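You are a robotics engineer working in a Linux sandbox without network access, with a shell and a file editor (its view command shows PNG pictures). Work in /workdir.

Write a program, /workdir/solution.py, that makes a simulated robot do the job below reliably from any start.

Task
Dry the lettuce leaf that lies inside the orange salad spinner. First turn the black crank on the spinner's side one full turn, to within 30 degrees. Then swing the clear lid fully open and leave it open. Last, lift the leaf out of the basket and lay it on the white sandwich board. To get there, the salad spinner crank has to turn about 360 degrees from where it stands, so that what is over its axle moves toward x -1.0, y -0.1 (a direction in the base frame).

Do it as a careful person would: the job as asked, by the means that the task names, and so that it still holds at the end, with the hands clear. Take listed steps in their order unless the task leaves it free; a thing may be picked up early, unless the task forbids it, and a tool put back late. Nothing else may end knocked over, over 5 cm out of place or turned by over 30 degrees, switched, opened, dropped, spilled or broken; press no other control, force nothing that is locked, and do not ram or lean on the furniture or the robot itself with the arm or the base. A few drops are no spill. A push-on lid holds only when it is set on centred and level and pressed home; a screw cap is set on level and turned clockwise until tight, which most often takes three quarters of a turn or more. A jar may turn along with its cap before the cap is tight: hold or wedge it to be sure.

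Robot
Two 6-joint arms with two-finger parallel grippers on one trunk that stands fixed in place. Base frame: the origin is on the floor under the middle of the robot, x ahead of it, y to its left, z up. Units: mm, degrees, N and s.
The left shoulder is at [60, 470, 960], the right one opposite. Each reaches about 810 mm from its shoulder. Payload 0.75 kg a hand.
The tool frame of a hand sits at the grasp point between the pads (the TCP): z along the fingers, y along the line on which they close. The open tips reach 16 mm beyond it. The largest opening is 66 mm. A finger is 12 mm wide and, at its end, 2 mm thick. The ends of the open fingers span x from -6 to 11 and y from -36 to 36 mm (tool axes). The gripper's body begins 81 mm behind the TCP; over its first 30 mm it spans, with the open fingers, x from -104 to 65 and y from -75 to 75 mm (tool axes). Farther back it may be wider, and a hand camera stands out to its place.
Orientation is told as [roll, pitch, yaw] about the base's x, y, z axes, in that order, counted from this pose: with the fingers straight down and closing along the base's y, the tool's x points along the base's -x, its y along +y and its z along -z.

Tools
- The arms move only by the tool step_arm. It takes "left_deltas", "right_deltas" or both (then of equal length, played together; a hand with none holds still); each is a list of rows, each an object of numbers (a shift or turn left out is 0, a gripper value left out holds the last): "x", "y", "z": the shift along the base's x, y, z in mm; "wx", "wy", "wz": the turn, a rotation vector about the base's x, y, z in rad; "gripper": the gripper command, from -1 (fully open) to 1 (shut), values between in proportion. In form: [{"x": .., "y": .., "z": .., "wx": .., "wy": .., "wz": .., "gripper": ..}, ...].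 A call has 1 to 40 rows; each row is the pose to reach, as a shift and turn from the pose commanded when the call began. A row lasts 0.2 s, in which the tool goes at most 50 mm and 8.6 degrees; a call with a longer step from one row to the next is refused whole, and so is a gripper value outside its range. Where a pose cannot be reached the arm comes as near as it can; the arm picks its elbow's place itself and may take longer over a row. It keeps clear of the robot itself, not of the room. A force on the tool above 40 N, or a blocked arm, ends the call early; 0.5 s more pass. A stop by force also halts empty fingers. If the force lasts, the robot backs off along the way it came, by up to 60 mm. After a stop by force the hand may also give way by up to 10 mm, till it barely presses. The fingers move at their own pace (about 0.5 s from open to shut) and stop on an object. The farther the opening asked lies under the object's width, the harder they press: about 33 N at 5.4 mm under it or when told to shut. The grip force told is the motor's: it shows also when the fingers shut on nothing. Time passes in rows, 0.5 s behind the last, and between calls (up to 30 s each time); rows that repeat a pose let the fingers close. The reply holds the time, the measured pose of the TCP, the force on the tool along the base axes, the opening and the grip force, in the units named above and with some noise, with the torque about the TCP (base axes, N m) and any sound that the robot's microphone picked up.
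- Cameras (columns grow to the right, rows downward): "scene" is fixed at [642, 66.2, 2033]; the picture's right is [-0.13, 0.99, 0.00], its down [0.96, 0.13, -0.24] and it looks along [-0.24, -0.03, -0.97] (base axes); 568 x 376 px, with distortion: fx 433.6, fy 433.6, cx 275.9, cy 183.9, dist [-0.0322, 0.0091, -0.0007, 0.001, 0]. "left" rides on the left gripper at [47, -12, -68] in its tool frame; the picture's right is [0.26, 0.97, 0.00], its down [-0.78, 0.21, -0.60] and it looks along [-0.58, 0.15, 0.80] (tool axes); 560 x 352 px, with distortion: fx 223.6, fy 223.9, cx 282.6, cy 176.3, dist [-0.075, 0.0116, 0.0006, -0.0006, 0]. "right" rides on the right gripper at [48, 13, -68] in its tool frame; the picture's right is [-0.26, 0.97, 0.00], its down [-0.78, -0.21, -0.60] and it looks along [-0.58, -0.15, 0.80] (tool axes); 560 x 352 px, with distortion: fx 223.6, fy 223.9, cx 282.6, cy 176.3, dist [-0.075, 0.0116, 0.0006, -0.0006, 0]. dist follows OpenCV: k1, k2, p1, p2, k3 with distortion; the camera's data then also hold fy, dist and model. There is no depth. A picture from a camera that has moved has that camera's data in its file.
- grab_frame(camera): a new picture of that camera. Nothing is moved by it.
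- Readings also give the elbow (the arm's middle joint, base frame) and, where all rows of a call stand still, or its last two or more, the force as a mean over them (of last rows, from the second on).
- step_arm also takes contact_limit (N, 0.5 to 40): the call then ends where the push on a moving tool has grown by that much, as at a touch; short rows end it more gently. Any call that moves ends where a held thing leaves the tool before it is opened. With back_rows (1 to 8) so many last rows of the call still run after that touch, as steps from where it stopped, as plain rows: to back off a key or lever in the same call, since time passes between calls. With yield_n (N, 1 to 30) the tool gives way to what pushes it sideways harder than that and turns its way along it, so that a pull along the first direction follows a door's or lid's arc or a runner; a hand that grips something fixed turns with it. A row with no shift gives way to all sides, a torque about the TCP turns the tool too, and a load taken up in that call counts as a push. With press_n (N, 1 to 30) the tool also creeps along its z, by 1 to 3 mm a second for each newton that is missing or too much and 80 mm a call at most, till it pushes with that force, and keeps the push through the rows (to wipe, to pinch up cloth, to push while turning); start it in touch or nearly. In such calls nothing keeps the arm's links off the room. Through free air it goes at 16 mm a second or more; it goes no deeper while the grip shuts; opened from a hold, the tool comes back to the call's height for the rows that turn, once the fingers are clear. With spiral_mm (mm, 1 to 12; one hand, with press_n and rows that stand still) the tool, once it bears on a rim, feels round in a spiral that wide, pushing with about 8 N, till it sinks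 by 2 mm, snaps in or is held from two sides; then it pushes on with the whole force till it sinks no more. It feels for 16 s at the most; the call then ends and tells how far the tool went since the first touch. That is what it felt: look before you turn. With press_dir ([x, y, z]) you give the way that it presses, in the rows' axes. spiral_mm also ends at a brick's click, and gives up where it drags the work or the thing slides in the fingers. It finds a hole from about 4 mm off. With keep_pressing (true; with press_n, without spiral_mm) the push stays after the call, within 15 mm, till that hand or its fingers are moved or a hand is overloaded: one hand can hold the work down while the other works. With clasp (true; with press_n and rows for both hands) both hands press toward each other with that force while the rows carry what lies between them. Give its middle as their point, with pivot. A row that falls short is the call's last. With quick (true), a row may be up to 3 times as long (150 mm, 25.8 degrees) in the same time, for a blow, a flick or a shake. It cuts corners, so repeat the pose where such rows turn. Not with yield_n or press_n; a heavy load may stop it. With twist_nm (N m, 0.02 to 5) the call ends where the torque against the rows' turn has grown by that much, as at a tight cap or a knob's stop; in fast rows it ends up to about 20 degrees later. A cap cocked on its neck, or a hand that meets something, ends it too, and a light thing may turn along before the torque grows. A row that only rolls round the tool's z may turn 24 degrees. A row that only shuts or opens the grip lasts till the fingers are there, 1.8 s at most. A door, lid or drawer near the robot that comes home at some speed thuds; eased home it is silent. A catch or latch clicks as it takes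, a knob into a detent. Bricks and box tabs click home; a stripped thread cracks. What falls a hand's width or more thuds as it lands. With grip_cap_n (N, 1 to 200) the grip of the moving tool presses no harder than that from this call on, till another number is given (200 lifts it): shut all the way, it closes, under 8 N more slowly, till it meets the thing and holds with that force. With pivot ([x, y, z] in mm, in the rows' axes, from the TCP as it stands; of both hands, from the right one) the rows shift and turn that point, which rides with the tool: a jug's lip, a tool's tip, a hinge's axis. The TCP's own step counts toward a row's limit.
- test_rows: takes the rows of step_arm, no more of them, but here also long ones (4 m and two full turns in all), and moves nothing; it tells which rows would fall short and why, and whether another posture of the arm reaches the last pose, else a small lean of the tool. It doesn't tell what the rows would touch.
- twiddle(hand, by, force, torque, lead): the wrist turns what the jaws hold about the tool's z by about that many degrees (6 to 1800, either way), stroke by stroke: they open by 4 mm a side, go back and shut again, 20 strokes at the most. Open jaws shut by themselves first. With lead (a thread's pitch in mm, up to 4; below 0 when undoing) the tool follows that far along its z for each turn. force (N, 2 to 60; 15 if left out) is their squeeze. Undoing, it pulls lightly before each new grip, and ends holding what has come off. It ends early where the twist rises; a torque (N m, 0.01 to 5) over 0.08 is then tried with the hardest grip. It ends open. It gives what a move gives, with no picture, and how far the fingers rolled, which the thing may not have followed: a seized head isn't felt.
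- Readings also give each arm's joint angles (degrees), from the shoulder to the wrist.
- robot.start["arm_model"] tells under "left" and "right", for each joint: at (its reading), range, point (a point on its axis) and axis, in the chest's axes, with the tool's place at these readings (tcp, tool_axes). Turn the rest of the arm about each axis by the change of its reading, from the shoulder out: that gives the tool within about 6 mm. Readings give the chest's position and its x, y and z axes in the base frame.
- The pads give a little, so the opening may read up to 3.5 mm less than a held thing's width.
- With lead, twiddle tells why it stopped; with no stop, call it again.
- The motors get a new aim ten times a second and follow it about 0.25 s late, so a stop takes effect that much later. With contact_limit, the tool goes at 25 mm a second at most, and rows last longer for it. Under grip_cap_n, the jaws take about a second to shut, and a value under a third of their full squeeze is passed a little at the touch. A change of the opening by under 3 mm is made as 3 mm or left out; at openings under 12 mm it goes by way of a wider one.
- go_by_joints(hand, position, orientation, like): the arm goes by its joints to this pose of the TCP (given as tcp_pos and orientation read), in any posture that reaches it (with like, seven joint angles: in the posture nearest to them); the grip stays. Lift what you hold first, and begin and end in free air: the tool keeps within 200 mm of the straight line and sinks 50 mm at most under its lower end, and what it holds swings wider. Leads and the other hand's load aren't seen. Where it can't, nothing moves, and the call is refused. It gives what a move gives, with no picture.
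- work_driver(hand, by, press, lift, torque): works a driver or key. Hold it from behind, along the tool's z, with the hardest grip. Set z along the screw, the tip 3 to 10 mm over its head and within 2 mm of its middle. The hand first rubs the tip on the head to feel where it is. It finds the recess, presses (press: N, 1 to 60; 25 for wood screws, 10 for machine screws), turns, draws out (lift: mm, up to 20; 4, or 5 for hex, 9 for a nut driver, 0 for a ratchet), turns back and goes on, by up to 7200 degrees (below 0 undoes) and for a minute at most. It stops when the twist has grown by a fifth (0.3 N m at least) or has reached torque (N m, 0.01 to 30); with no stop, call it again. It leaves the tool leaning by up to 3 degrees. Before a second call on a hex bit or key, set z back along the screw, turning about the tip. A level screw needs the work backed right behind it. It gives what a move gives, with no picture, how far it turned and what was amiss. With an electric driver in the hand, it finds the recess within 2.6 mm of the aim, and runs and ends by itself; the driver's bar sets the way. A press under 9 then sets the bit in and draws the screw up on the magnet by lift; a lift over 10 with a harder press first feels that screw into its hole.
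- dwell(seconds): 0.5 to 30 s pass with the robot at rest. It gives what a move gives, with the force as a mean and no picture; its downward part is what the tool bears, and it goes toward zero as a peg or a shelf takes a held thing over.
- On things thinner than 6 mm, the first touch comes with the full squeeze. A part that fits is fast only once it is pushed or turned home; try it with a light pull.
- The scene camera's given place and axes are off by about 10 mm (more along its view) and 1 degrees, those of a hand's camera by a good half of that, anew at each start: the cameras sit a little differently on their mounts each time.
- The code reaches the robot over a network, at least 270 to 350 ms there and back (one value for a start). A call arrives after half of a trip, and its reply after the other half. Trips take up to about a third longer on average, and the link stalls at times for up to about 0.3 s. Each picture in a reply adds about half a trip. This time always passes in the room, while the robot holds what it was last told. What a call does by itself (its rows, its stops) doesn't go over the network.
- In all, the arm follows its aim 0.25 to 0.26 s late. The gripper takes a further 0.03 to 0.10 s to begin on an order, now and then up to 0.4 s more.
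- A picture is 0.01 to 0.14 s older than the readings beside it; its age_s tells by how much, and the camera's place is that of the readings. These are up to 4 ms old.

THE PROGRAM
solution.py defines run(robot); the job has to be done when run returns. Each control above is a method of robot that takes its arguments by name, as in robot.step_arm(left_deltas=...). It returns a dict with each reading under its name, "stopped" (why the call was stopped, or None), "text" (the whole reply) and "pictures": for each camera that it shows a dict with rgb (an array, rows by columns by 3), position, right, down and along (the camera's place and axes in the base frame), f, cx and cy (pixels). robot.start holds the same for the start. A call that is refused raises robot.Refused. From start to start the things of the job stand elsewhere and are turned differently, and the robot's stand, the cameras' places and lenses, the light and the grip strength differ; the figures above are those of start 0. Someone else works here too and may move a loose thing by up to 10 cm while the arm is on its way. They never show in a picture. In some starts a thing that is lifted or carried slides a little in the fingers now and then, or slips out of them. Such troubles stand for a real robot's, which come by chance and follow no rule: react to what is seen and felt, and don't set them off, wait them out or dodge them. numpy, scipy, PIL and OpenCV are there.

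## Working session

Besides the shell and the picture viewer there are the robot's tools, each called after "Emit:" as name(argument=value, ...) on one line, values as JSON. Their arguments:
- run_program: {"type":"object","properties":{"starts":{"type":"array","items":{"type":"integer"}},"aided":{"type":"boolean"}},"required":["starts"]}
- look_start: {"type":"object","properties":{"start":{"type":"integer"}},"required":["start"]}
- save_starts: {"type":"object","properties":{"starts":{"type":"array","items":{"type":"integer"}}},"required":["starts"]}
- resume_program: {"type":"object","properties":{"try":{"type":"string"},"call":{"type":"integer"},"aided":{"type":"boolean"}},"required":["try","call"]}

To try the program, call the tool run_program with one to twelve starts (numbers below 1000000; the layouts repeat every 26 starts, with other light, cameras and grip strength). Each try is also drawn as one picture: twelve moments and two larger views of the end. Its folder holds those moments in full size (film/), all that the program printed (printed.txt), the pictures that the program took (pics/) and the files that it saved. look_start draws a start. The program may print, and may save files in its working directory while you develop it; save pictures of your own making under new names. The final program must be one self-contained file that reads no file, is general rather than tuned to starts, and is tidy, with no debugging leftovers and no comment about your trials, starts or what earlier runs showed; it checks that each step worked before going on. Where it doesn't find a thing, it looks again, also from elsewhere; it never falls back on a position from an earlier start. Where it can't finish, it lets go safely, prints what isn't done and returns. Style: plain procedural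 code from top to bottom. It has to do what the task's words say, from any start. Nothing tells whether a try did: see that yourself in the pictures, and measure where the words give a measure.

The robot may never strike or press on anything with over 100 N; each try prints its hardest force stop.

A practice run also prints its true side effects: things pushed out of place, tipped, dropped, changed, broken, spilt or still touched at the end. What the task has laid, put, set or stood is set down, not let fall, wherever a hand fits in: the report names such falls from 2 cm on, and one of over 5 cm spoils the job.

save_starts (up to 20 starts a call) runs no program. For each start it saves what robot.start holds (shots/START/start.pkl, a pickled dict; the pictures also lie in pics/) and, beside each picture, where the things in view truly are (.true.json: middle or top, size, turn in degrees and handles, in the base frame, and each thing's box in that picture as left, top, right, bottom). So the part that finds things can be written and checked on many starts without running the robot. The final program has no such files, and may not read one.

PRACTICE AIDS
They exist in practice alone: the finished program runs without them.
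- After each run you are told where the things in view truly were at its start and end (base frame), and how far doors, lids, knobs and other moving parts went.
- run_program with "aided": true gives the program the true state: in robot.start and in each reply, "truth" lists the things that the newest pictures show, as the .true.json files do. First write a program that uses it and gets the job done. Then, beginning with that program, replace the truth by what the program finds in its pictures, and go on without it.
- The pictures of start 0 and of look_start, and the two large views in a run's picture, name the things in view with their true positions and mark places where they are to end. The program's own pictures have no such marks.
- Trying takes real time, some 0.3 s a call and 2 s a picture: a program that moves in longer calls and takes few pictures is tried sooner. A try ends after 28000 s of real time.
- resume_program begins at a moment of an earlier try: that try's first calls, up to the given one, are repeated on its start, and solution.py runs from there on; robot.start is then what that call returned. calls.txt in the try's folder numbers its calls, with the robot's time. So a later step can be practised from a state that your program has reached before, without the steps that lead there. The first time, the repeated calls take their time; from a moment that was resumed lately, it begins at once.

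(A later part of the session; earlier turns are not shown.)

```bash
cd /workdir && ls && wc -l src/*.py && cat newboard.py && cat b2.py
```

```text
b1.py
b2.py
boards.pkl
cam.py
carve.py
chk.py
dev
f1.py
f2.py
fr.py
fr2.py
fr3.py
hull.npy
l1.py
l2.py
l3.py
leafD.pkl
leafviews.pkl
leafviews2.pkl
lidreach.py
lidsim.py
lidsim2.py
m.png
m0.png
m1.png
m2.png
mont.py
newboard.py
p1.py
p2.py
p3.py
pics
runs
s1.py
s2.py
s3.py
shots
show.py
solution.py
src
src_v1
stands.pkl
stands.py
start0
tab.py
tr.sh
txt.py
v1.py
v10.py
v11.py
v12.py
v13.py
v14.py
v15.py
v2.py
v3.py
v4.py
v5.py
v6.py
v7.py
v8.py
v9.py
vd.py
  181 src/a_head.py
   79 src/b_clear.py
  161 src/c_move.py
  280 src/d_see.py
  299 src/e_find.py
   87 src/f_crank.py
  150 src/g_lid.py
  312 src/h_leaf.py
   34 src/i_run.py
 1583 total
INFO=[0,0,0]
C0=float(os.environ.get('C0',.007));W=float(os.environ.get('W',1.0));D=float(os.environ.get('D',.5));LL=int(os.environ.get('LL',5))
BESIDE = np.array([20.0, -350, BOARD_TOP])
def seen_at(x, view, image, points):
    """An image's values at a grid of points in the spinner's frame; 0 outside the picture."""
    origin, axes = frames(x, view)["spinner"]
    return sample(image, to_pixels(view["picture"], origin + points @ axes.T))


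def free_of_arms(x, view):
    """An image that is 0 where an arm may show, and 1 elsewhere."""
    free = np.ones(view["rgb"].shape[:2], np.float32)
    origin, axes = frames(x, view)["base"]
    for centres, radii in view["arms"]:
        for C, radius in zip(origin + centres @ axes.T, radii + 20):
            if C[2] > 2 * radius:
                middle = to_pixels(view["picture"], C).astype(int).tolist()
                cv2.circle(free, middle, int(radius * view["picture"]["f"] / C[2]) + 1, 0, -1)
    return free


def find_board(job, view):
    """Search the table beside the crank for four straight sides around a plain, pale face."""
    x, cell = job["x"], 5
    image = np.dstack([np.log(view["rgb"] + 12), free_of_arms(x, view)])
    grid = np.moveaxis(np.mgrid[-420:421:cell, -280:281:cell, 0:1][..., 0], 0, -1)
    long, wide = (BOARD_HALF / cell).astype(int)
    places, scores = [], []
    for angle in np.arange(-30, 31, 1.5):
        points = BESIDE + grid @ turn("z", angle).T
        top = seen_at(x, view, image, points)
        colour, seen = top[..., :3], top[..., 3]
        bright = colour.mean(2)
        flaws = D * (bright < np.percentile(bright, 80) - 0.45) * seen
        slopes, score = np.gradient(colour, axis=(0, 1)), 0
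        for axis, half, piece, whole in ((0, long, (13, 1), (2 * wide - 15, 1)),
                                         (1, wide, (1, 13), (1, 2 * long - 15))):
            steady = length(cv2.blur(slopes[axis], piece))
            rough = length(cv2.blur(abs(slopes[1 - axis]), piece))
            edge = steady**2 / (steady**2 + 4 * rough**2 + C0**2) * seen
            side = np.sqrt(abs(cv2.blur(edge + 0.4 * (1 - seen), whole)))
            score += (np.roll(side, half, axis) + np.roll(side, -half, axis)) / 4
            flaws += W * edge
        score -= cv2.blur(flaws, (2 * wide - 5, 2 * long - LL))
        inner = np.s_[long:-long, wide:-wide]
        scores.append(score[inner].ravel())
        places.append(np.c_[points[inner].reshape(-1, 3), np.full(len(scores[-1]), angle)])
    places, scores = np.vstack(places), np.hstack(scores)
    k = scores.argmax()
    INFO[:] = [round(float(v),2) for v in (scores[k], scores[length(places - places[k]) > 15].max(), scores[abs(places - places[k])[:,:2].min(1) > 15].max())]
    assume(job, "board", places[k], SPREAD["board"])
    return True
exec(open('b1.py').read().split('def go')[0])
import re
if not os.path.exists('boards.pkl'):
    V=[]
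    for i in range(99):
        job,v,r=prep(i);V.append((str(i),job['x'],v,np.r_[S[i]['board'],S[i]['byaw']]))
    for d in sorted(glob.glob('runs/02[0-4]*')):
        L=load(d[5:]+'/../'+d[5:]+'/.'*0) if 0 else None
        L=pickle.load(open(d+'/log.pkl','rb'));_load=lambda r:L;L=load(0);i=int(d.split('start')[1]);tr=open(d+'/trace.txt').read()
        for m in re.finditer(r'#(\d+) t\d+ find_board',tr):
            job,v=job_at(L,int(m[1]));V.append((d[5:].replace('start','')+'#'+m[1],guessed(job['x'],'board',0),v,np.r_[S[i]['board'],S[i]['byaw']]))
    for e in V: e[2].pop('tones');e[2]['rgb']=e[2]['rgb'].astype(np.float16)
    pickle.dump(V,open('boards.pkl','wb'))
V=pickle.load(open('boards.pkl','rb'))
exec(open('newboard.py').read())
def go(j):
    n,x,v,true=V[j];job={'x':x,'P':np.eye(len(x))};v=dict(v,rgb=v['rgb'].astype(np.float32))
    t=time.time();ok=find_board(job,v);b=job['x'][AT['board']];e=np.r_[b[:2]-true[:2],(b[3]-true[3]+90)%180-90];t=time.time()-t
    im=np.array(v['picture']['rgb'],np.uint8);o,A=frames(job['x'],v)['spinner'];c=to_pixels(v['picture'],o+A@true[:3]).astype(int).clip(0,[567,375])
    cv2.polylines(im,[to_pixels(v['picture'],o+(b[:3]+block((-190,190),(-130,130),(0,))[[0,1,3,2]]@turn('z',b[3]).T)@A.T).round().astype(int)],True,(255,0,255))
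    im=np.pad(im,((100,100),(100,100),(0,0)))[c[1]:c[1]+200,c[0]:c[0]+200].copy();cv2.putText(im,n,(4,14),0,.45,(255,255,0))
    return n,ok,e,im,t,INFO.copy()
if __name__=='__main__':
    R=Pool(2).map(go,range(len(V)));bad=[r for r in R if not r[1] or length(r[2][:2])>12]
    for r in bad[:14]: print(r[0],r[1],r[2],r[5])
    print(len(bad),'of',len(R),np.percentile([length(r[2][:2]) for r in R if r[1]],[50,90]),R[0][4])
    I=np.array([r[5] for r in R if length(r[2][:2])<=12]);print('score',np.percentile(I[:,0],[0,3,50])*100,'lead',np.percentile(I[:,0]-I[:,1],[0,3,10,50])*100,'false',np.percentile(I[:,2],[50,90,100])*100)
    if bad: sheet([r[3] for r in bad[:18]],6)
```

```bash
cd /workdir && cat src/a_head.py src/d_see.py
```

```text
"""Crank the salad spinner once, swing its lid open and lay the lettuce leaf on the board.

Lengths are mm and angles degrees. The spinner's own frame has its origin under the middle of
the bowl, x toward the lid's hinge, y away from the crank and z up. Outlines of the spinner,
the leaf, the board and the fingers are fitted to the pictures, and a Kalman filter keeps
their places together with the errors of the cameras and of the arms' readings.
"""
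import cv2
import numpy as np
from scipy.spatial import ConvexHull
from scipy.spatial.transform import Rotation

HANDS = ("left", "right")
SHOULDER = {"left": np.array([60.0, 470, 960]), "right": np.array([60.0, -470, 960])}
UPPER_ARM, FOREARM, HAND_LENGTH = np.array([60.0, 0, 300]), 300.0, 199.8
JOINT_LOW = np.array([-120.0, -70, 36, -166, 14, -168])
JOINT_HIGH = np.array([120.0, 67, 164, 166, 121, 168])
DOWN = np.diag([-1.0, 1, -1])
OPEN = 66.0
GENTLE, FIRM = 3.5, 10.0

TABLE_HEIGHT = 750.0
BOWL_RADIUS, BOWL_TOP, LID_TOP = 151.0, 175.0, 184.0
BASKET_RADIUS, BASKET_FLOOR = 113.0, 23.0
HINGE = np.array([160.0, 0, 183])
KNOB_X, LID_OPEN = -100.0, 100.0
AXLE = np.array([0.0, -180, 133])
CRANK_RADIUS = 65.0
BOARD_HALF, BOARD_TOP = np.array([190.0, 130]), 11.0
LEAF_HALF = np.array([50.0, 30, 7])

# What the filter estimates, and how far each number may be off before any picture.
SPREAD = {
    "spinner": [1, 1, 20, 1],
    "crank": [10],
    "lid": [0.1],
    "leaf": [1, 1, 1, 1],
    "roll of the leaf": [0.1],
    "board": [1, 1, 0.5, 1],
    "scene": [7, 7, 20, 0.8, 0.8, 0.8],
    **{hand + " joints": [1.1, 0.5, 0.5, 2.8, 1.8, 2.4] for hand in HANDS},
    **{hand + " base": [5, 3, 3] for hand in HANDS},
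    **{hand + " play": [1.2, 1.2, 1.2, 0.35, 0.35, 0.35] for hand in HANDS},
    **{hand + " mount": [3.5, 3.5, 11, 0.45, 0.45, 0.45] for hand in HANDS},
}
ENDS = np.cumsum([len(spread) for spread in SPREAD.values()])
AT = {name: slice(end - len(SPREAD[name]), end) for name, end in zip(SPREAD, ENDS)}


# ---------------------------------------------------------------- geometry and kinematics

def turn(axis, degrees):
    """Rotation matrices about the x, y or z axis."""
    angle = np.radians(np.asarray(degrees, float))
    k = "xyz".index(axis)
    i, j = (k + 1) % 3, (k + 2) % 3
    R = np.zeros(angle.shape + (3, 3))
    R[..., k, k] = 1
    R[..., i, i] = R[..., j, j] = np.cos(angle)
    R[..., j, i] = np.sin(angle)
    R[..., i, j] = -np.sin(angle)
    return R


def from_vector(degrees):
    return Rotation.from_rotvec(degrees, degrees=True).as_matrix()


def to_vector(R):
    return Rotation.from_matrix(R).as_rotvec(degrees=True)


def flip(R):
    return np.swapaxes(R, -1, -2)


def apply(R, v):
    return (R @ np.asarray(v, float)[..., None])[..., 0]


def length(v):
    return np.linalg.norm(v, axis=-1)


def unit(v):
    return v / np.maximum(length(v), 1e-9)[..., None]


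def arm_chain(hand, q):
    """Elbow, wrist, TCP and tool axes at the joint angles q."""
    upper = turn("z", q[..., 0]) @ turn("y", q[..., 1])
    fore = upper @ turn("y", q[..., 2])
    R = fore @ turn("z", q[..., 3]) @ turn("y", q[..., 4]) @ turn("z", q[..., 5])
    elbow = SHOULDER[hand] + upper @ UPPER_ARM
    wrist = elbow + FOREARM * fore[..., 2]
    return elbow, wrist, wrist + HAND_LENGTH * R[..., 2], R


def arm_joints(hand, p, R):
    """Joint angles for a tool pose; beyond reach the elbow's angle runs out of its range."""
    wrist = p - HAND_LENGTH * R[..., 2] - SHOULDER[hand]
    out = np.hypot(wrist[..., 0], wrist[..., 1])
    span, upper = np.maximum(length(wrist), 1), length(UPPER_ARM)
    crook = np.arctan2(UPPER_ARM[0], UPPER_ARM[2])
    rise = np.arccos(np.clip((upper**2 + span**2 - FOREARM**2) / (2 * upper * span), -1, 1))
    bend = np.arccos(np.clip((span**2 - upper**2 - FOREARM**2) / (2 * upper * FOREARM), -1, 1))
    q1 = np.degrees(np.arctan2(wrist[..., 1], wrist[..., 0]))
    q2 = np.degrees(np.arctan2(out, wrist[..., 2]) - rise - crook)
    q3 = np.degrees(bend + crook) - np.maximum(span - upper - FOREARM, 0)
    M = flip(turn("z", q1) @ turn("y", q2 + q3)) @ R
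    q4 = np.degrees(np.arctan2(M[..., 1, 2], M[..., 0, 2]))
    q5 = np.degrees(np.arccos(np.clip(M[..., 2, 2], -1, 1)))
    q6 = np.degrees(np.arctan2(M[..., 2, 1], -M[..., 2, 0]))
    return np.stack([q1, q2, q3, q4, q5, q6], -1)


def joint_room(q):
    return np.minimum(q - JOINT_LOW, JOINT_HIGH - q).min(-1)


def tool_pose(x, hand, q):
    """Where the tool truly is, by the estimate x, when its joints read q."""
    p, R = arm_chain(hand, q + x[AT[hand + " joints"]])[2:]
    play = x[AT[hand + " play"]]
    return p + x[AT[hand + " base"]] + play[:3], R @ from_vector(play[3:])


def joints_for(job, hand, p, R):
    """The joint readings at which the tool truly stands at a pose in the spinner's frame."""
    x = job["x"]
    origin, axes = pose_of(x)
    play = x[AT[hand + " play"]]
    place = origin + apply(axes, p) - x[AT[hand + " base"]] - play[:3]
    return arm_joints(hand, place, axes @ R @ from_vector(-play[3:])) - x[AT[hand + " joints"]]


def pose_at(job, hand, q):
    """The tool's pose in the spinner's frame when its joints read q."""
    origin, axes = pose_of(job["x"])
    p, R = tool_pose(job["x"], hand, q)
    return (p - origin) @ axes, axes.T @ R


def pose_of(x, thing="spinner"):
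    place = x[AT[thing]]
    return place[:3], turn("z", place[3])


def between(start, end, step=20.0, swing=4.0):
    """Poses along the straight way from one pose to another, without the first."""
    (p0, R0), (p1, R1) = start, end
    w = to_vector(R1 @ R0.T)
    count = int(np.ceil(max(length(p1 - p0) / step, length(w) / swing, 1)))
    share = np.arange(1, count + 1)[:, None] / count
    return p0 + share * (p1 - p0), from_vector(share * w) @ R0


def aimed(heading, pitch, roll):
    """Tool axes that point along a heading, tipped down by pitch; at roll 0 they close level."""
    return turn("z", heading) @ turn("y", 90 + np.asarray(pitch)) @ turn("z", roll)


def fingertip(finger, opening):
    """The tip of the finger on the tool's +y (1) or -y (-1) side, in the tool's frame."""
    return np.multiply.outer(opening, [0, finger / 2, 0]) + [3.6, finger, 16]


def with_lid(angle, p):
    return HINGE + apply(turn("y", angle), p - HINGE)


def rings(*levels, x=0.0):
    """Points on level circles, each given as (radius, z)."""
    angles = np.linspace(0, 2 * np.pi, 36, endpoint=False)
    return np.array([(x + r * np.cos(a), r * np.sin(a), z) for r, z in levels for a in angles])


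def block(xs, ys, zs):
    return np.array([(x, y, z) for x in xs for y in ys for z in zs], float)


# ---------------------------------------------------------------- outlines in pictures

ORANGE, DARK, GREEN, PALE = range(4)


def solid(frame, tone, contrast, slack, points, above=-np.inf, open_top=False):
    """A convex part: its faces, and points along its edges with the two faces that meet there.

    It is told from its background by a step of about contrast in the given tone, and its shape
    is good to slack mm. With open_top, the near rim counts as its outline.
    """
    hull = ConvexHull(points)
    edges = []
    for face, corners in enumerate(hull.simplices):
        for k, other in enumerate(hull.neighbors[face]):
            first, second = hull.equations[[face, other], :3]
            if other > face and first @ second < 0.9999:
                a, b = hull.points[np.delete(corners, k)]
                count = int(length(b - a) / (2 * slack + 1)) + 1
                edges += [(a + (i + 0.5) / count * (b - a), unit(b - a), first, second)
                          for i in range(count)]
    edges = np.array(edges)
    return {"frame": frame, "tone": tone, "contrast": contrast, "slack": slack,
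            "open_top": open_top, "edges": edges[edges[:, 0, 2] > above],
            "faces": np.unique(hull.equations.round(5), axis=0)}


BOWL_WALL = ((115, 0), (137.5, 40), (143.5, 100))
FINGER_END = np.vstack([block((-1.3, 8.6), (0.1, 1.8), (16,)),
                        [(-12.2, 3, -16), (15, 1, -16), (15.1, 15.6, -16), (-7, 15.6, -16)]])
FINGER_ROOT = np.vstack([block((-12, 16), (2.5, 16), (-14,)), block((-28, 31), (4, 29), (-45, -70))])
LEAF_SHAPE = np.array([(55 * u, v * (36 - 19.5 * u**2), 12 * v**2 + 6.5 * u**2 - 5)
                       for u in np.linspace(-1, 1, 9) for v in np.linspace(-1, 1, 5)])
PARTS = {
    "bowl": solid("spinner", ORANGE, 0.15, 1.0, rings(*BOWL_WALL, (151.4, 180), (151.4, 184)), 45),
    "open bowl": solid("spinner", ORANGE, 0.3, 0.7, rings(*BOWL_WALL, (149, 174)), 45),
    "rim": solid("spinner", ORANGE, 0.35, 1.0, rings((146, 160), (151.4, 174.1)), 174, True),
    "disc": solid("lid", ORANGE, 0.1, 1.0, rings((151.4, 174), (151.4, 185))),
    "knob": solid("lid", ORANGE, 0.35, 0.3, rings((17.7, 203.2), (17.7, 218.1), x=KNOB_X)),
    "stem": solid("lid", ORANGE, 0.35, 0.3, rings((7.8, 183), (7.8, 205), x=KNOB_X), 184),
    "hinge": solid("spinner", ORANGE, 0.35, 0.7, block((147, 175), (-24.5, 24.5), (103, 188))),
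    "gearbox": solid("spinner", DARK, 0.5, 1.0, block((-23.7, 23.7), (-172.6, -142), (0, 160)), 10),
    "arm": solid("crank", DARK, 1, 1, block((-7, 7), (-7, 2), (-10, 77)), np.inf),
    "handle": solid("crank", DARK, 0.5, 0.4,
                    rings((11.5, -7), (11.5, -75), x=CRANK_RADIUS)[:, [1, 2, 0]]),
    "leaf": solid("leaf", GREEN, 0.2, 1.0, LEAF_SHAPE),
    "board": solid("board", PALE, 0.06, 2.0, block((-190, 190), (-130, 130), (-1, 0))),
    "finger +": solid("finger +", DARK, 0.5, 0.2, FINGER_END, -12),
    "finger -": solid("finger -", DARK, 0.5, 0.2, FINGER_END * [1, -1, 1], -12),
    "root +": solid("finger +", DARK, 1, 1, FINGER_ROOT, np.inf),
    "root -": solid("finger -", DARK, 1, 1, FINGER_ROOT * [1, -1, 1], np.inf),
}
FINGERS = ("finger +", "finger -", "root +", "root -")
FITTINGS = ("knob", "stem", "hinge", "gearbox", "arm", "handle")


def spinner_parts(x):
    return FITTINGS + (("open bowl",) if x[AT["lid"]][0] > 3 else ("bowl", "rim"))


def picture_axes(picture):
    axes = np.array([picture["right"], picture["down"], picture["along"]], float)
    return Rotation.from_matrix(axes.T).as_matrix()


def make_view(job, camera, picture):
    rgb = cv2.GaussianBlur(np.asarray(picture["rgb"], np.float32), (0, 0), 0.6)
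    red, green, blue = np.moveaxis(np.log(rgb + 12), -1, 0)
    tones = [red - blue, -np.log(np.minimum(rgb.max(-1), 160) + 25),
             green - (red + blue) / 2 - np.maximum(red - green, 0) * 2, (red + green + blue) / 3]
    view = {"camera": camera, "picture": picture, "rgb": rgb, "tones": tones, "slopes": {},
            "arms": [arm_balls(job, hand, read_joints(job, hand))
                     for hand in HANDS if hand != camera]}
    if camera in HANDS:
        offset, axes = view["mount"] = job["mount"][camera]
        R = picture_axes(picture) @ axes.T
        view["joints"] = arm_joints(camera, np.array(picture["position"]) - R @ offset, R)
        view["opening"] = job["reply"][camera + "_opening"]
    return view


def frames(x, view):
    """The origin and axes of each moving frame, as the camera of this view has them."""
    origin, axes = pose_of(x)
    lid = x[AT["lid"]][0]
    leaf, leaf_axes = pose_of(x, "leaf")
    poses = {"spinner": (np.zeros(3), np.eye(3)),
             "crank": (AXLE, turn("y", -x[AT["crank"]][0])),
             "lid": (with_lid(lid, np.zeros(3)), turn("y", lid)),
             "leaf": (leaf, leaf_axes @ turn("x", x[AT["roll of the leaf"]][0])),
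             "board": pose_of(x, "board")}
    poses = {name: (origin + axes @ p, axes @ R) for name, (p, R) in poses.items()}
    poses["base"] = (np.zeros(3), np.eye(3))
    camera = view["camera"]
    if camera in HANDS:
        p, R = tool_pose(x, camera, view["joints"])
        error = x[AT[camera + " mount"]]
        eye, sight = p + R @ view["mount"][0], R @ view["mount"][1]
        poses["finger +"] = (p + R[:, 1] * view["opening"] / 2, R)
        poses["finger -"] = (p - R[:, 1] * view["opening"] / 2, R)
    else:
        error = x[AT["scene"]]
        eye, sight = np.array(view["picture"]["position"]), picture_axes(view["picture"])
    eye, sight = eye + sight @ error[:3], sight @ from_vector(error[3:])
    return {name: ((p - eye) @ sight, sight.T @ R) for name, (p, R) in poses.items()}


def to_pixels(picture, C):
    depth = np.maximum(C[..., 2], 0.4 * length(C[..., :2]))
    a, b = C[..., 0] / depth, C[..., 1] / depth
    k1, k2, p1, p2, k3 = picture.get("dist", np.zeros(5))
    r2 = a * a + b * b
    bulge = 1 + r2 * (k1 + r2 * (k2 + r2 * k3))
    u = a * bulge + 2 * p1 * a * b + p2 * (r2 + 2 * a * a)
    v = b * bulge + 2 * p2 * a * b + p1 * (r2 + 2 * b * b)
    return np.stack([picture["f"] * u + picture["cx"],
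                     picture.get("fy", picture["f"]) * v + picture["cy"]], -1)


def in_picture(view, pixels, border=3):
    size = np.array(view["rgb"].shape[1::-1])
    return ((pixels > border) & (pixels < size - 1 - border)).all(-1)


def hidden(C, part, pose):
    """Which points, given in the camera's frame, lie in or behind a part."""
    normals = part["faces"][:, :3] @ pose[1].T
    at_eye = part["faces"][:, 3] - normals @ pose[0] - 1.0
    rate = C @ normals.T
    crossing = -at_eye / np.where(abs(rate) > 1e-9, rate, 1e-9)
    return np.where(rate < 0, crossing, 0).max(1) < np.where(rate >= 0, crossing, 1).min(1)


def outline(x, view, names):
    """The visible outline points of the named parts, a few pixels apart."""
    poses, picture = frames(x, view), view["picture"]
    blockers = set(names) | set(FINGERS if view["camera"] in HANDS else ())
    pieces = []
    for name in names:
        part = PARTS[name]
        origin, axes = poses[part["frame"]]
        point, along, first, second = np.moveaxis(part["edges"], 1, 0)
        facing = [(((point + origin @ axes) * normal).sum(1) < 0)
                  & ~(part["open_top"] & (normal[:, 2] > 0.99)) for normal in (first, second)]
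        onward = (second - first) * np.where(facing[0], 1, -1)[:, None]
        C = origin + point @ axes.T
        pixels = to_pixels(picture, C)
        kept = np.flatnonzero((facing[0] != facing[1]) & in_picture(view, pixels))
        kept = kept[np.unique((pixels[kept] // 4) @ [1, 1000], return_index=True)[1]]
        clear = {name, "rim", {"rim": "bowl", "leaf": "open bowl"}.get(name)}
        for other in blockers - clear - (set() if part["frame"] == "lid" else {"disc"}):
            kept = kept[~hidden(C[kept], PARTS[other], poses[PARTS[other]["frame"]])]
        for centres, radii in view["arms"]:
            centres = poses["base"][0] + centres @ poses["base"][1].T
            ahead = np.clip(unit(C[kept]) @ centres.T, 0, length(C[kept])[:, None])
            aside = length(ahead[..., None] * unit(C[kept])[:, None] - centres)
            kept = kept[(aside > radii + 12).all(1)]
        kept = kept[::len(kept) // 70 + 1]
        front = np.where(facing[0][:, None], first, second)[kept]
        onward = unit(onward[kept] - front * (onward[kept] * front).sum(1, keepdims=True))
        tangent, outward = (to_pixels(picture, C[kept] + 0.05 * step @ axes.T) - pixels[kept]
                            for step in (along[kept], onward))
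        normal = unit(tangent[:, ::-1] * [1, -1])
        normal *= np.where((normal * outward).sum(1, keepdims=True) < 0, -1, 1)
        piece = {key: np.full(len(kept), part[key]) for key in ("frame", "tone", "contrast")}
        piece.update(name=np.full(len(kept), name), point=point[kept], normal=normal,
                     count=np.full(len(kept), len(kept)),
                     slack=part["slack"] * picture["f"] / C[kept, 2])
        pieces.append(piece)
    return {key: np.concatenate([piece[key] for piece in pieces]) for key in pieces[0]}


def project(x, view, points):
    C = np.zeros_like(points["point"])
    for frame, (origin, axes) in frames(x, view).items():
        own = points["frame"] == frame
        C[own] = origin + points["point"][own] @ axes.T
    return to_pixels(view["picture"], C)


def linearise(x, view, points):
    """The points' pixels, and how they move with each number of the estimate."""
    pixels = project(x, view, points)
    J = np.zeros(pixels.shape + (len(x),))
    for name, place in AT.items():
        if name.startswith(view["camera"]) or not name.startswith(HANDS + ("scene",)):
            for k in range(place.start, place.stop):
                J[..., k] = (project(x + 0.01 * np.eye(len(x))[k], view, points) - pixels) / 0.01
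    return pixels, J


def sample(image, pixels):
    pixels = np.asarray(pixels, np.float32)
    return cv2.remap(image, pixels[..., 0], pixels[..., 1], cv2.INTER_LINEAR)


def edge_score(view, points, pixels, blur):
    """From 0 to 1, how well the picture shows each point's edge at each of its trial pixels."""
    score = np.zeros(pixels.shape[:2], np.float32)
    for tone in np.unique(points["tone"]):
        if (tone, blur) not in view["slopes"]:
            smooth = cv2.GaussianBlur(view["tones"][tone], (0, 0), blur)
            view["slopes"][tone, blur] = np.dstack(np.gradient(smooth)[::-1]) * 2.5 * (blur + 0.6)
        own = points["tone"] == tone
        slope = sample(view["slopes"][tone, blur], pixels[own])
        normal = points["normal"][own, None].astype(np.float32)
        step = -slope[..., 0] * normal[..., 0] - slope[..., 1] * normal[..., 1]
        step = np.maximum(step, 0)
        aligned = step**2 / (slope[..., 0]**2 + slope[..., 1]**2 + 1e-9)
        score[own] = aligned**2 * step / np.hypot(step, points["contrast"][own, None])
    return score


def search(x, P, view, names, seed):
    """Try many estimates within the spread P, and narrow in on those that suit the picture."""
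    points = outline(x, view, names)
    if len(points["name"]) < 8:
        return x
    pixels, J = linearise(x, view, points)
    root = np.linalg.cholesky(P)
    sizes, ways = np.linalg.svd(J.reshape(-1, len(x)) @ root, full_matrices=False)[1:]
    ways = root @ ways[:10].T
    reach = sizes[0] / np.sqrt(len(pixels))
    random = np.random.default_rng(seed)
    trials = random.normal(size=(2500, 10)) * random.uniform(0.4, 1.6, (2500, 1))
    trials[0] = 0
    for blur in (8, 6, 4, 4, 3, 2, 2):
        if blur > max(0.7 * reach, 2):
            continue
        moved = pixels[:, None] + np.swapaxes(J @ ways @ trials.T, 1, 2)
        merit = 6 / np.sqrt(points["count"] + 20) @ edge_score(view, points, moved, blur)
        best = trials[np.argsort(0.5 * (trials**2).sum(1) - merit)[:25]]
        mates = random.integers(0, 25, (3, 700))
        trials = np.vstack([best, best[mates[0] // 2] + 0.45 * (best[mates[1]] - best[mates[2]])])
    return x + ways @ trials[0]


def nearest_edges(view, points, pixels, width):
    """How far along its normal each point's edge lies, and how clear it is."""
    steps = np.arange(-2 * width, 2 * width + 0.1, 0.5)
    normal = points["normal"][:, None]
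    score = edge_score(view, points, pixels[:, None] + steps[:, None] * normal, 1)
    peak = np.zeros(score.shape, bool)
    peak[:, 1:-1] = (score[:, 1:-1] >= score[:, :-2]) & (score[:, 1:-1] > score[:, 2:])
    pick = (score**2 * peak / (1 + (steps / width)**2)).argmax(1)
    across = steps[pick, None] + np.arange(-2.5, 2.6, 0.5)
    colour = sample(view["rgb"], pixels[:, None] + across[..., None] * normal)
    jump = colour[:, :1] - colour[:, -1:]
    inside = np.clip(((colour - colour[:, -1:]) * jump).sum(2) / ((jump**2).sum(2) + 1), 0, 1)
    return steps[pick] + 0.5 * (inside - 0.5).sum(1), (score * peak)[np.arange(len(pick)), pick]


def refine(prior, P, x, view, names):
    """Iterated Kalman update from the start x: the estimate, its spread and how well it fits.

    A part's fit is the number of its outline points that lie on an edge, and of all in view.
    """
    knowledge = np.linalg.inv(P)
    for width in (4, 3, 2, 1.5):
        points = outline(x, view, names)
        if len(points["name"]) < 8:
            return {"x": prior, "P": P, "fits": dict.fromkeys(names, np.zeros(2)), "merit": -1e6}
        pixels, J = linearise(x, view, points)
        miss, clear = nearest_edges(view, points, pixels, width)
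        H = (J * points["normal"][..., None]).sum(1)
        noise = 0.4**2 + points["slack"]**2
        step = np.zeros_like(x)
        for _ in range(4):
            rest = (miss - H @ step)**2 / (noise + (0.4 * width)**2)
            weight = clear**2 / (noise * (1 + points["count"] / 8) * (1 + rest / 2)**2)
            total = knowledge + (H.T * weight) @ H
            step = np.linalg.solve(total, (H.T * weight) @ miss + knowledge @ (prior - x))
        x = x + step
    good = (clear > 0.35) & (rest < 3)
    fits = {name: np.array([good[points["name"] == name].sum(), (points["name"] == name).sum()])
            for name in names}
    merit = (sum(6 * found / np.sqrt(seen + 20) for found, seen in fits.values())
             - 0.5 * (x - prior) @ knowledge @ (x - prior))
    P = np.linalg.inv(total)
    return {"x": x, "P": (P + P.T) / 2, "fits": fits, "merit": merit}
```

```bash
cd /workdir && cat src/e_find.py
```

```text
# ---------------------------------------------------------------- finding things

def loosened(P, name, spread):
    """The covariance P with more doubt about one thing."""
    P = P.copy()
    P[AT[name], AT[name]] += np.diag(np.square(spread))
    return P


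def renewed(P, name, spread):
    """The covariance P with all that it knew about one thing replaced."""
    P = P.copy()
    P[AT[name]] = P[:, AT[name]] = 0
    return loosened(P, name, spread)


def guessed(x, name, value):
    x = x.copy()
    x[AT[name]] = value
    return x


def doubt(job, name, spread):
    job["P"] = loosened(job["P"], name, spread)


def assume(job, name, value, spread):
    job["x"], job["P"] = guessed(job["x"], name, value), renewed(job["P"], name, spread)


def fit(x, P, view, names, searches=2):
    """The best of a direct fit and some searches."""
    starts = [x] + [search(x, P, view, names, seed) for seed in range(searches)]
    return max((refine(x, P, start, view, names) for start in starts), key=lambda r: r["merit"])


def share(result, *names):
    """The share of these parts' outline that a fit has found in the picture."""
    good, seen = sum(result["fits"][name] for name in names)
    return good / (seen + 3)


def accept(job, result):
    job["x"], job["P"] = result["x"], result["P"]


def take_view(job, camera):
    """A new picture. The farther a hand has moved since its last, the less is known of its play."""
    view = make_view(job, camera, job["robot"].grab_frame(camera=camera)["pictures"][camera])
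    if camera in HANDS:
        play = camera + " play"
        kept = np.exp(-length(view["joints"] - job["last look"][camera]) / 60)
        job["last look"][camera] = view["joints"]
        job["x"][AT[play]] *= kept
        job["P"][AT[play]] *= kept
        job["P"][:, AT[play]] *= kept
        doubt(job, play, np.sqrt(1 - kept**2) * np.array(SPREAD[play]))
    return view


def calibrate_cameras(job):
    """Fit each hand camera's mount to its fingers, in the mean of pictures from several poses."""
    wrist_turns = ((-35, 60), (-65, -30), (-20, -70), (-50, 120), (-80, 40), (0, 90), (-40, -120))
    for hand in HANDS:
        release(job, hand)
        pictures = [job["robot"].start["pictures"][hand]["rgb"]]
        for wrist_turn in wrist_turns:
            goal = job["home"][hand] + np.r_[0, 0, 0, 0, wrist_turn]
            follow(job, hand, joint_path([read_joints(job, hand), goal]))
            picture = job["robot"].grab_frame(camera=hand)["pictures"][hand]
            pictures.append(picture["rgb"])
            view = make_view(job, hand, dict(picture, rgb=np.mean(pictures, 0)))
            result = fit(job["x"], job["P"], view, FINGERS, 4)
            found = min(share(result, "finger +"), share(result, "finger -"))
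            if found > 0.86 and len(pictures) > 2:
                break
        if not park(job, hand) or found < 0.7:
            return False
        accept(job, result)
    return True


def track(job, view, extra=()):
    """Update the estimate from a view and return the fit; None if the spinner was not seen."""
    names = spinner_parts(job["x"]) + extra
    result = fit(job["x"], loosened(job["P"], "spinner", [0.5, 0.5, 0, 0.15]), view, names)
    if share(result, *names) < 0.7:
        moved = fit(job["x"], loosened(job["P"], "spinner", [25, 25, 0, 8]), view, names, 3)
        if moved["merit"] > result["merit"] + 12 and share(moved, *names) > 0.6:
            result = moved
    if share(result, *names) < 0.5 and view["camera"] == "scene":
        result = find_spinner(job, view) or result
    if share(result, *names) < 0.42:
        return None
    accept(job, result)
    return result


def look(job, hand, extra=()):
    """Track with the scene camera and then with a hand's, and return the hand's fit."""
    track(job, take_view(job, "scene"))
    return track(job, take_view(job, hand), extra)


def points_at(x, view, frame, pixels, height):
    """Where the rays through some pixels meet a level plane of a frame."""
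    picture = view["picture"]
    lens = np.array([[picture["f"], 0, picture["cx"]],
                     [0, picture.get("fy", picture["f"]), picture["cy"]], [0, 0, 1]])
    flat = cv2.undistortPoints(np.array(pixels, float)[:, None], lens,
                               np.array(picture.get("dist", np.zeros(5)), float))[:, 0]
    origin, axes = frames(x, view)[frame]
    eye, rays = -origin @ axes, np.c_[flat, np.ones(len(flat))] @ axes
    return eye + rays * (height - eye[2]) / np.minimum(rays[:, 2:], -1e-3)


def flat_scores(x, view, frame, places, edge, outward, part):
    """The signed contrast at each point of a level outline, for many places (x, y, z, turn)."""
    origin, axes = frames(x, view)[frame]
    R = flip(turn("z", places[:, 3]))
    on, off = (to_pixels(view["picture"], origin + (places[:, None, :3] + points @ R) @ axes.T)
               for points in (edge, edge + outward))
    smooth = cv2.GaussianBlur(view["tones"][PARTS[part]["tone"]], (0, 0), 1.0)
    step = 2.5 * unit(off - on)
    jump = sample(smooth, on - step) - sample(smooth, on + step)
    return np.where(in_picture(view, on), jump / np.hypot(jump, PARTS[part]["contrast"]), 0.2)


def best_places(places, scores, count, apart):
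    chosen = []
    for _ in range(count):
        chosen.append(places[scores.argmax()])
        scores = np.where(length(places - chosen[-1]) < apart, -np.inf, scores)
    return chosen


def best_guesses(guesses, view, names, count):
    """The estimates whose outlines lie nearest to edges in the picture."""
    merits = []
    for x in guesses:
        points = outline(x, view, names)
        score = edge_score(view, points, project(x, view, points)[:, None], 3)[:, 0]
        merits.append((score / np.sqrt(points["count"] + 20)).sum())
    return [guesses[k] for k in np.argsort(merits)[-count:]]


def find_spinner(job, view):
    """Search a whole picture for the bowl's round top, then for its turn: a fit, or None."""
    x, names = job["x"], spinner_parts(job["x"])
    rows, columns = view["rgb"].shape[:2]
    grid = np.mgrid[0:columns:3, 0:rows:3].reshape(2, -1).T
    tops = points_at(x, view, "base", grid[::len(grid) // 32000 + 1], pose_of(x)[0][2] + LID_TOP)
    places = np.c_[tops - [0, 0, LID_TOP], np.zeros(len(tops))][length(tops[:, :2]) < 1300]
    if not len(places):
        return None
    rim, within = (abs(flat_scores(x, view, "base", places, rings((radius, LID_TOP)),
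                                   rings((1, 0)), "bowl")) for radius in (BOWL_RADIUS, 60))
    P = loosened(job["P"], "spinner", [15, 15, 0, 6])
    results = []
    for place in best_places(places, (rim - 0.6 * within).mean(1), 5, 40):
        turned = [guessed(x, "spinner", place + [0, 0, 0, a]) for a in range(-180, 180, 8)]
        results += [fit(guess, P, view, names, 1) for guess in best_guesses(turned, view, names, 2)]
    result = max(results, key=lambda r: sum(share(r, name) for name in names))
    found = share(result, *names) > 0.55 and share(result, *FITTINGS) > 0.45
    return result if found else None


def find_board(job, view):
    """Search the table beside the crank for the board's rectangle."""
    x = job["x"]
    places = np.mgrid[-200:251:9, -480:-230:9, 0:1, -27:28:3].reshape(4, -1).T
    places = places + [0, 0, BOARD_TOP, 0]
    steps = np.linspace(-0.85, 0.85, 14)
    edge = np.vstack([block(steps, (-1, 1), (0,)), block((-1, 1), steps, (0,))])
    scores = flat_scores(x, view, "spinner", places, edge * [*BOARD_HALF, 0], np.trunc(edge),
                         "board")
    P = loosened(job["P"], "board", [8, 8, 0, 3])
    results = [fit(guessed(x, "board", place), P, view, spinner_parts(x) + ("board",), 1)
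               for place in best_places(places, scores.mean(1), 6, 15) + [x[AT["board"]]]]
    result = max(results, key=lambda r: share(r, "board"))
    if share(result, "board") < 0.6:
        return False
    assume(job, "board", result["x"][AT["board"]], SPREAD["board"])
    return True


def board_margin(x, points, ends=0):
    """How far inside the board's edge points of the spinner's frame lie."""
    origin, axes = pose_of(x, "board")
    return (BOARD_HALF - [ends, 0] - abs((points - origin) @ axes)[..., :2]).min(-1)


def leaf_corners(leaf):
    return leaf[..., None, :3] + block(*np.outer(LEAF_HALF, [-1, 1])) @ flip(turn("z", leaf[..., 3]))


def leaf_margin(x, leaf):
    """How far a leaf lies inside the part of the board that is clear of its handle ends."""
    return board_margin(x, leaf_corners(leaf), 25).min(-1)


def ground(x, point):
    """The height of what lies under a point: the basket's floor, the board or the table."""
    if length(point[:2]) < BASKET_RADIUS:
        return BASKET_FLOOR
    return BOARD_TOP if board_margin(x, point) > 0 else 0.0


def lying_guesses(x, view, mask, near):
    """Estimates, either way up, whose flat leaf covers the most green near a point."""
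    grid = np.moveaxis(np.mgrid[-105:106:3, -105:106:3, 9:10][..., 0], 0, -1)
    origin, axes = frames(x, view)["spinner"]
    pixels = to_pixels(view["picture"], origin + (near + grid) @ axes.T)
    from_above = np.where(in_picture(view, pixels), sample(mask, pixels) - 0.35, 0)
    covered = []
    for angle in range(0, 180, 10):
        along, across, _ = np.moveaxis(grid @ turn("z", angle), -1, 0)
        shape = (abs(along) < 55) & (abs(across) < 36 - 19.5 * (along / 55)**2)
        covered.append(cv2.filter2D(from_above, -1, 1.0 * shape, borderType=cv2.BORDER_CONSTANT))
    k, i, j = np.unravel_index(np.argmax(covered), np.shape(covered))
    before = x[AT["leaf"]][3]
    angle = before + (10 * k - before + 90) % 180 - 90
    x = guessed(x, "leaf", np.r_[near[:2] + grid[i, j, :2], near[2], angle])
    return [guessed(x, "roll of the leaf", roll) for roll in (0, 180)]


def standing_guesses(x, view, near):
    """Estimates whose leaf stands on a long edge at a point, turned to suit the picture."""
    x = guessed(x, "roll of the leaf", 90)
    turned = [guessed(x, "leaf", np.r_[near, angle]) for angle in range(0, 360, 10)]
    return best_guesses(turned, view, ("leaf",), 4)


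def find_leaf(job, view, needed=0.5, lying=True):
    """Fit the leaf's outline to each green patch near the spinner, and keep the best."""
    x = job["x"]
    green = cv2.GaussianBlur(view["tones"][GREEN], (0, 0), 1.0)
    mask = (green > np.median(green).clip(0, 0.15) + 0.25).astype(np.uint8)
    mask = cv2.morphologyEx(mask, cv2.MORPH_CLOSE, np.ones((5, 5)))
    stats, middles = cv2.connectedComponentsWithStats(mask)[2:]
    P = renewed(job["P"], "leaf", [6, 6, 1, 8])
    results = []
    for k in 1 + np.argsort(-stats[1:, cv2.CC_STAT_AREA])[:6]:
        for height in (BASKET_FLOOR, BOARD_TOP, 0):
            level = height + LEAF_HALF[2 if lying else 1]
            near = points_at(x, view, "spinner", middles[[k]], level)[0]
            if stats[k, cv2.CC_STAT_AREA] < 40 or length(near) > 700:
                continue
            guesses = lying_guesses(x, view, mask, near) if lying else standing_guesses(x, view, near)
            results += [fit(guess, P, view, ("leaf",)) for guess in guesses
                        if ground(x, pose_of(guess, "leaf")[0]) == height]
    results = [result for result in results if share(result, "leaf") > needed]
    if results:
        accept(job, max(results, key=lambda r: r["merit"]))
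    return bool(results)


def overlook(job, hand, target, distance, steep=50, seed=0):
    """Park the other hand, and bring this one's camera to look down on a target."""
    random = np.random.default_rng(seed)
    R = aimed(*random.uniform([-180, 20, -180], [180, 90, 180], (8000, 3)).T)
    offset, axes = job["mount"][hand]
    sight = R @ axes @ unit(np.array([0, -0.3, 1]))
    q = joints_for(job, hand, target - distance * sight - R @ offset, R)
    q = q[(ease(q) > 8) & (-sight[:, 2] > np.sin(np.radians(steep)))]
    q = q[np.argsort(length(q - read_joints(job, hand)))[:200]]
    q = q[clearance(job, hand, q) > 45]
    other = HANDS[hand == "left"]
    return len(q) > 0 and park(job, other) and travel(job, hand, q[0])


def survey(job, hand):
    """Have a hand's camera find the spinner from above, from other places if need be."""
    for seed, (distance, steep) in enumerate(((300, 50), (260, 65), (340, 35))):
        if overlook(job, hand, np.array([-20, -70, LID_TOP]), distance, steep, seed):
            track(job, take_view(job, "scene"))
            view = take_view(job, hand)
            result = track(job, view) or find_spinner(job, view)
            if result:
                accept(job, result)
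                job["hand"] = hand
                return True
    return False


def locate_spinner(job):
    """Find the spinner for the first time: in the scene, or else with the hands' cameras."""
    for camera, swing in (("scene", 0), ("scene", 0), ("left", -35), ("right", 35),
                          ("left", 30), ("right", -30)):
        if swing:
            follow(job, camera, joint_path([read_joints(job, camera),
                                            job["home"][camera] + [swing, 0, -20, 0, 0, 0]]))
        result = find_spinner(job, take_view(job, camera))
        if result:
            accept(job, result)
            return True
    return False
```

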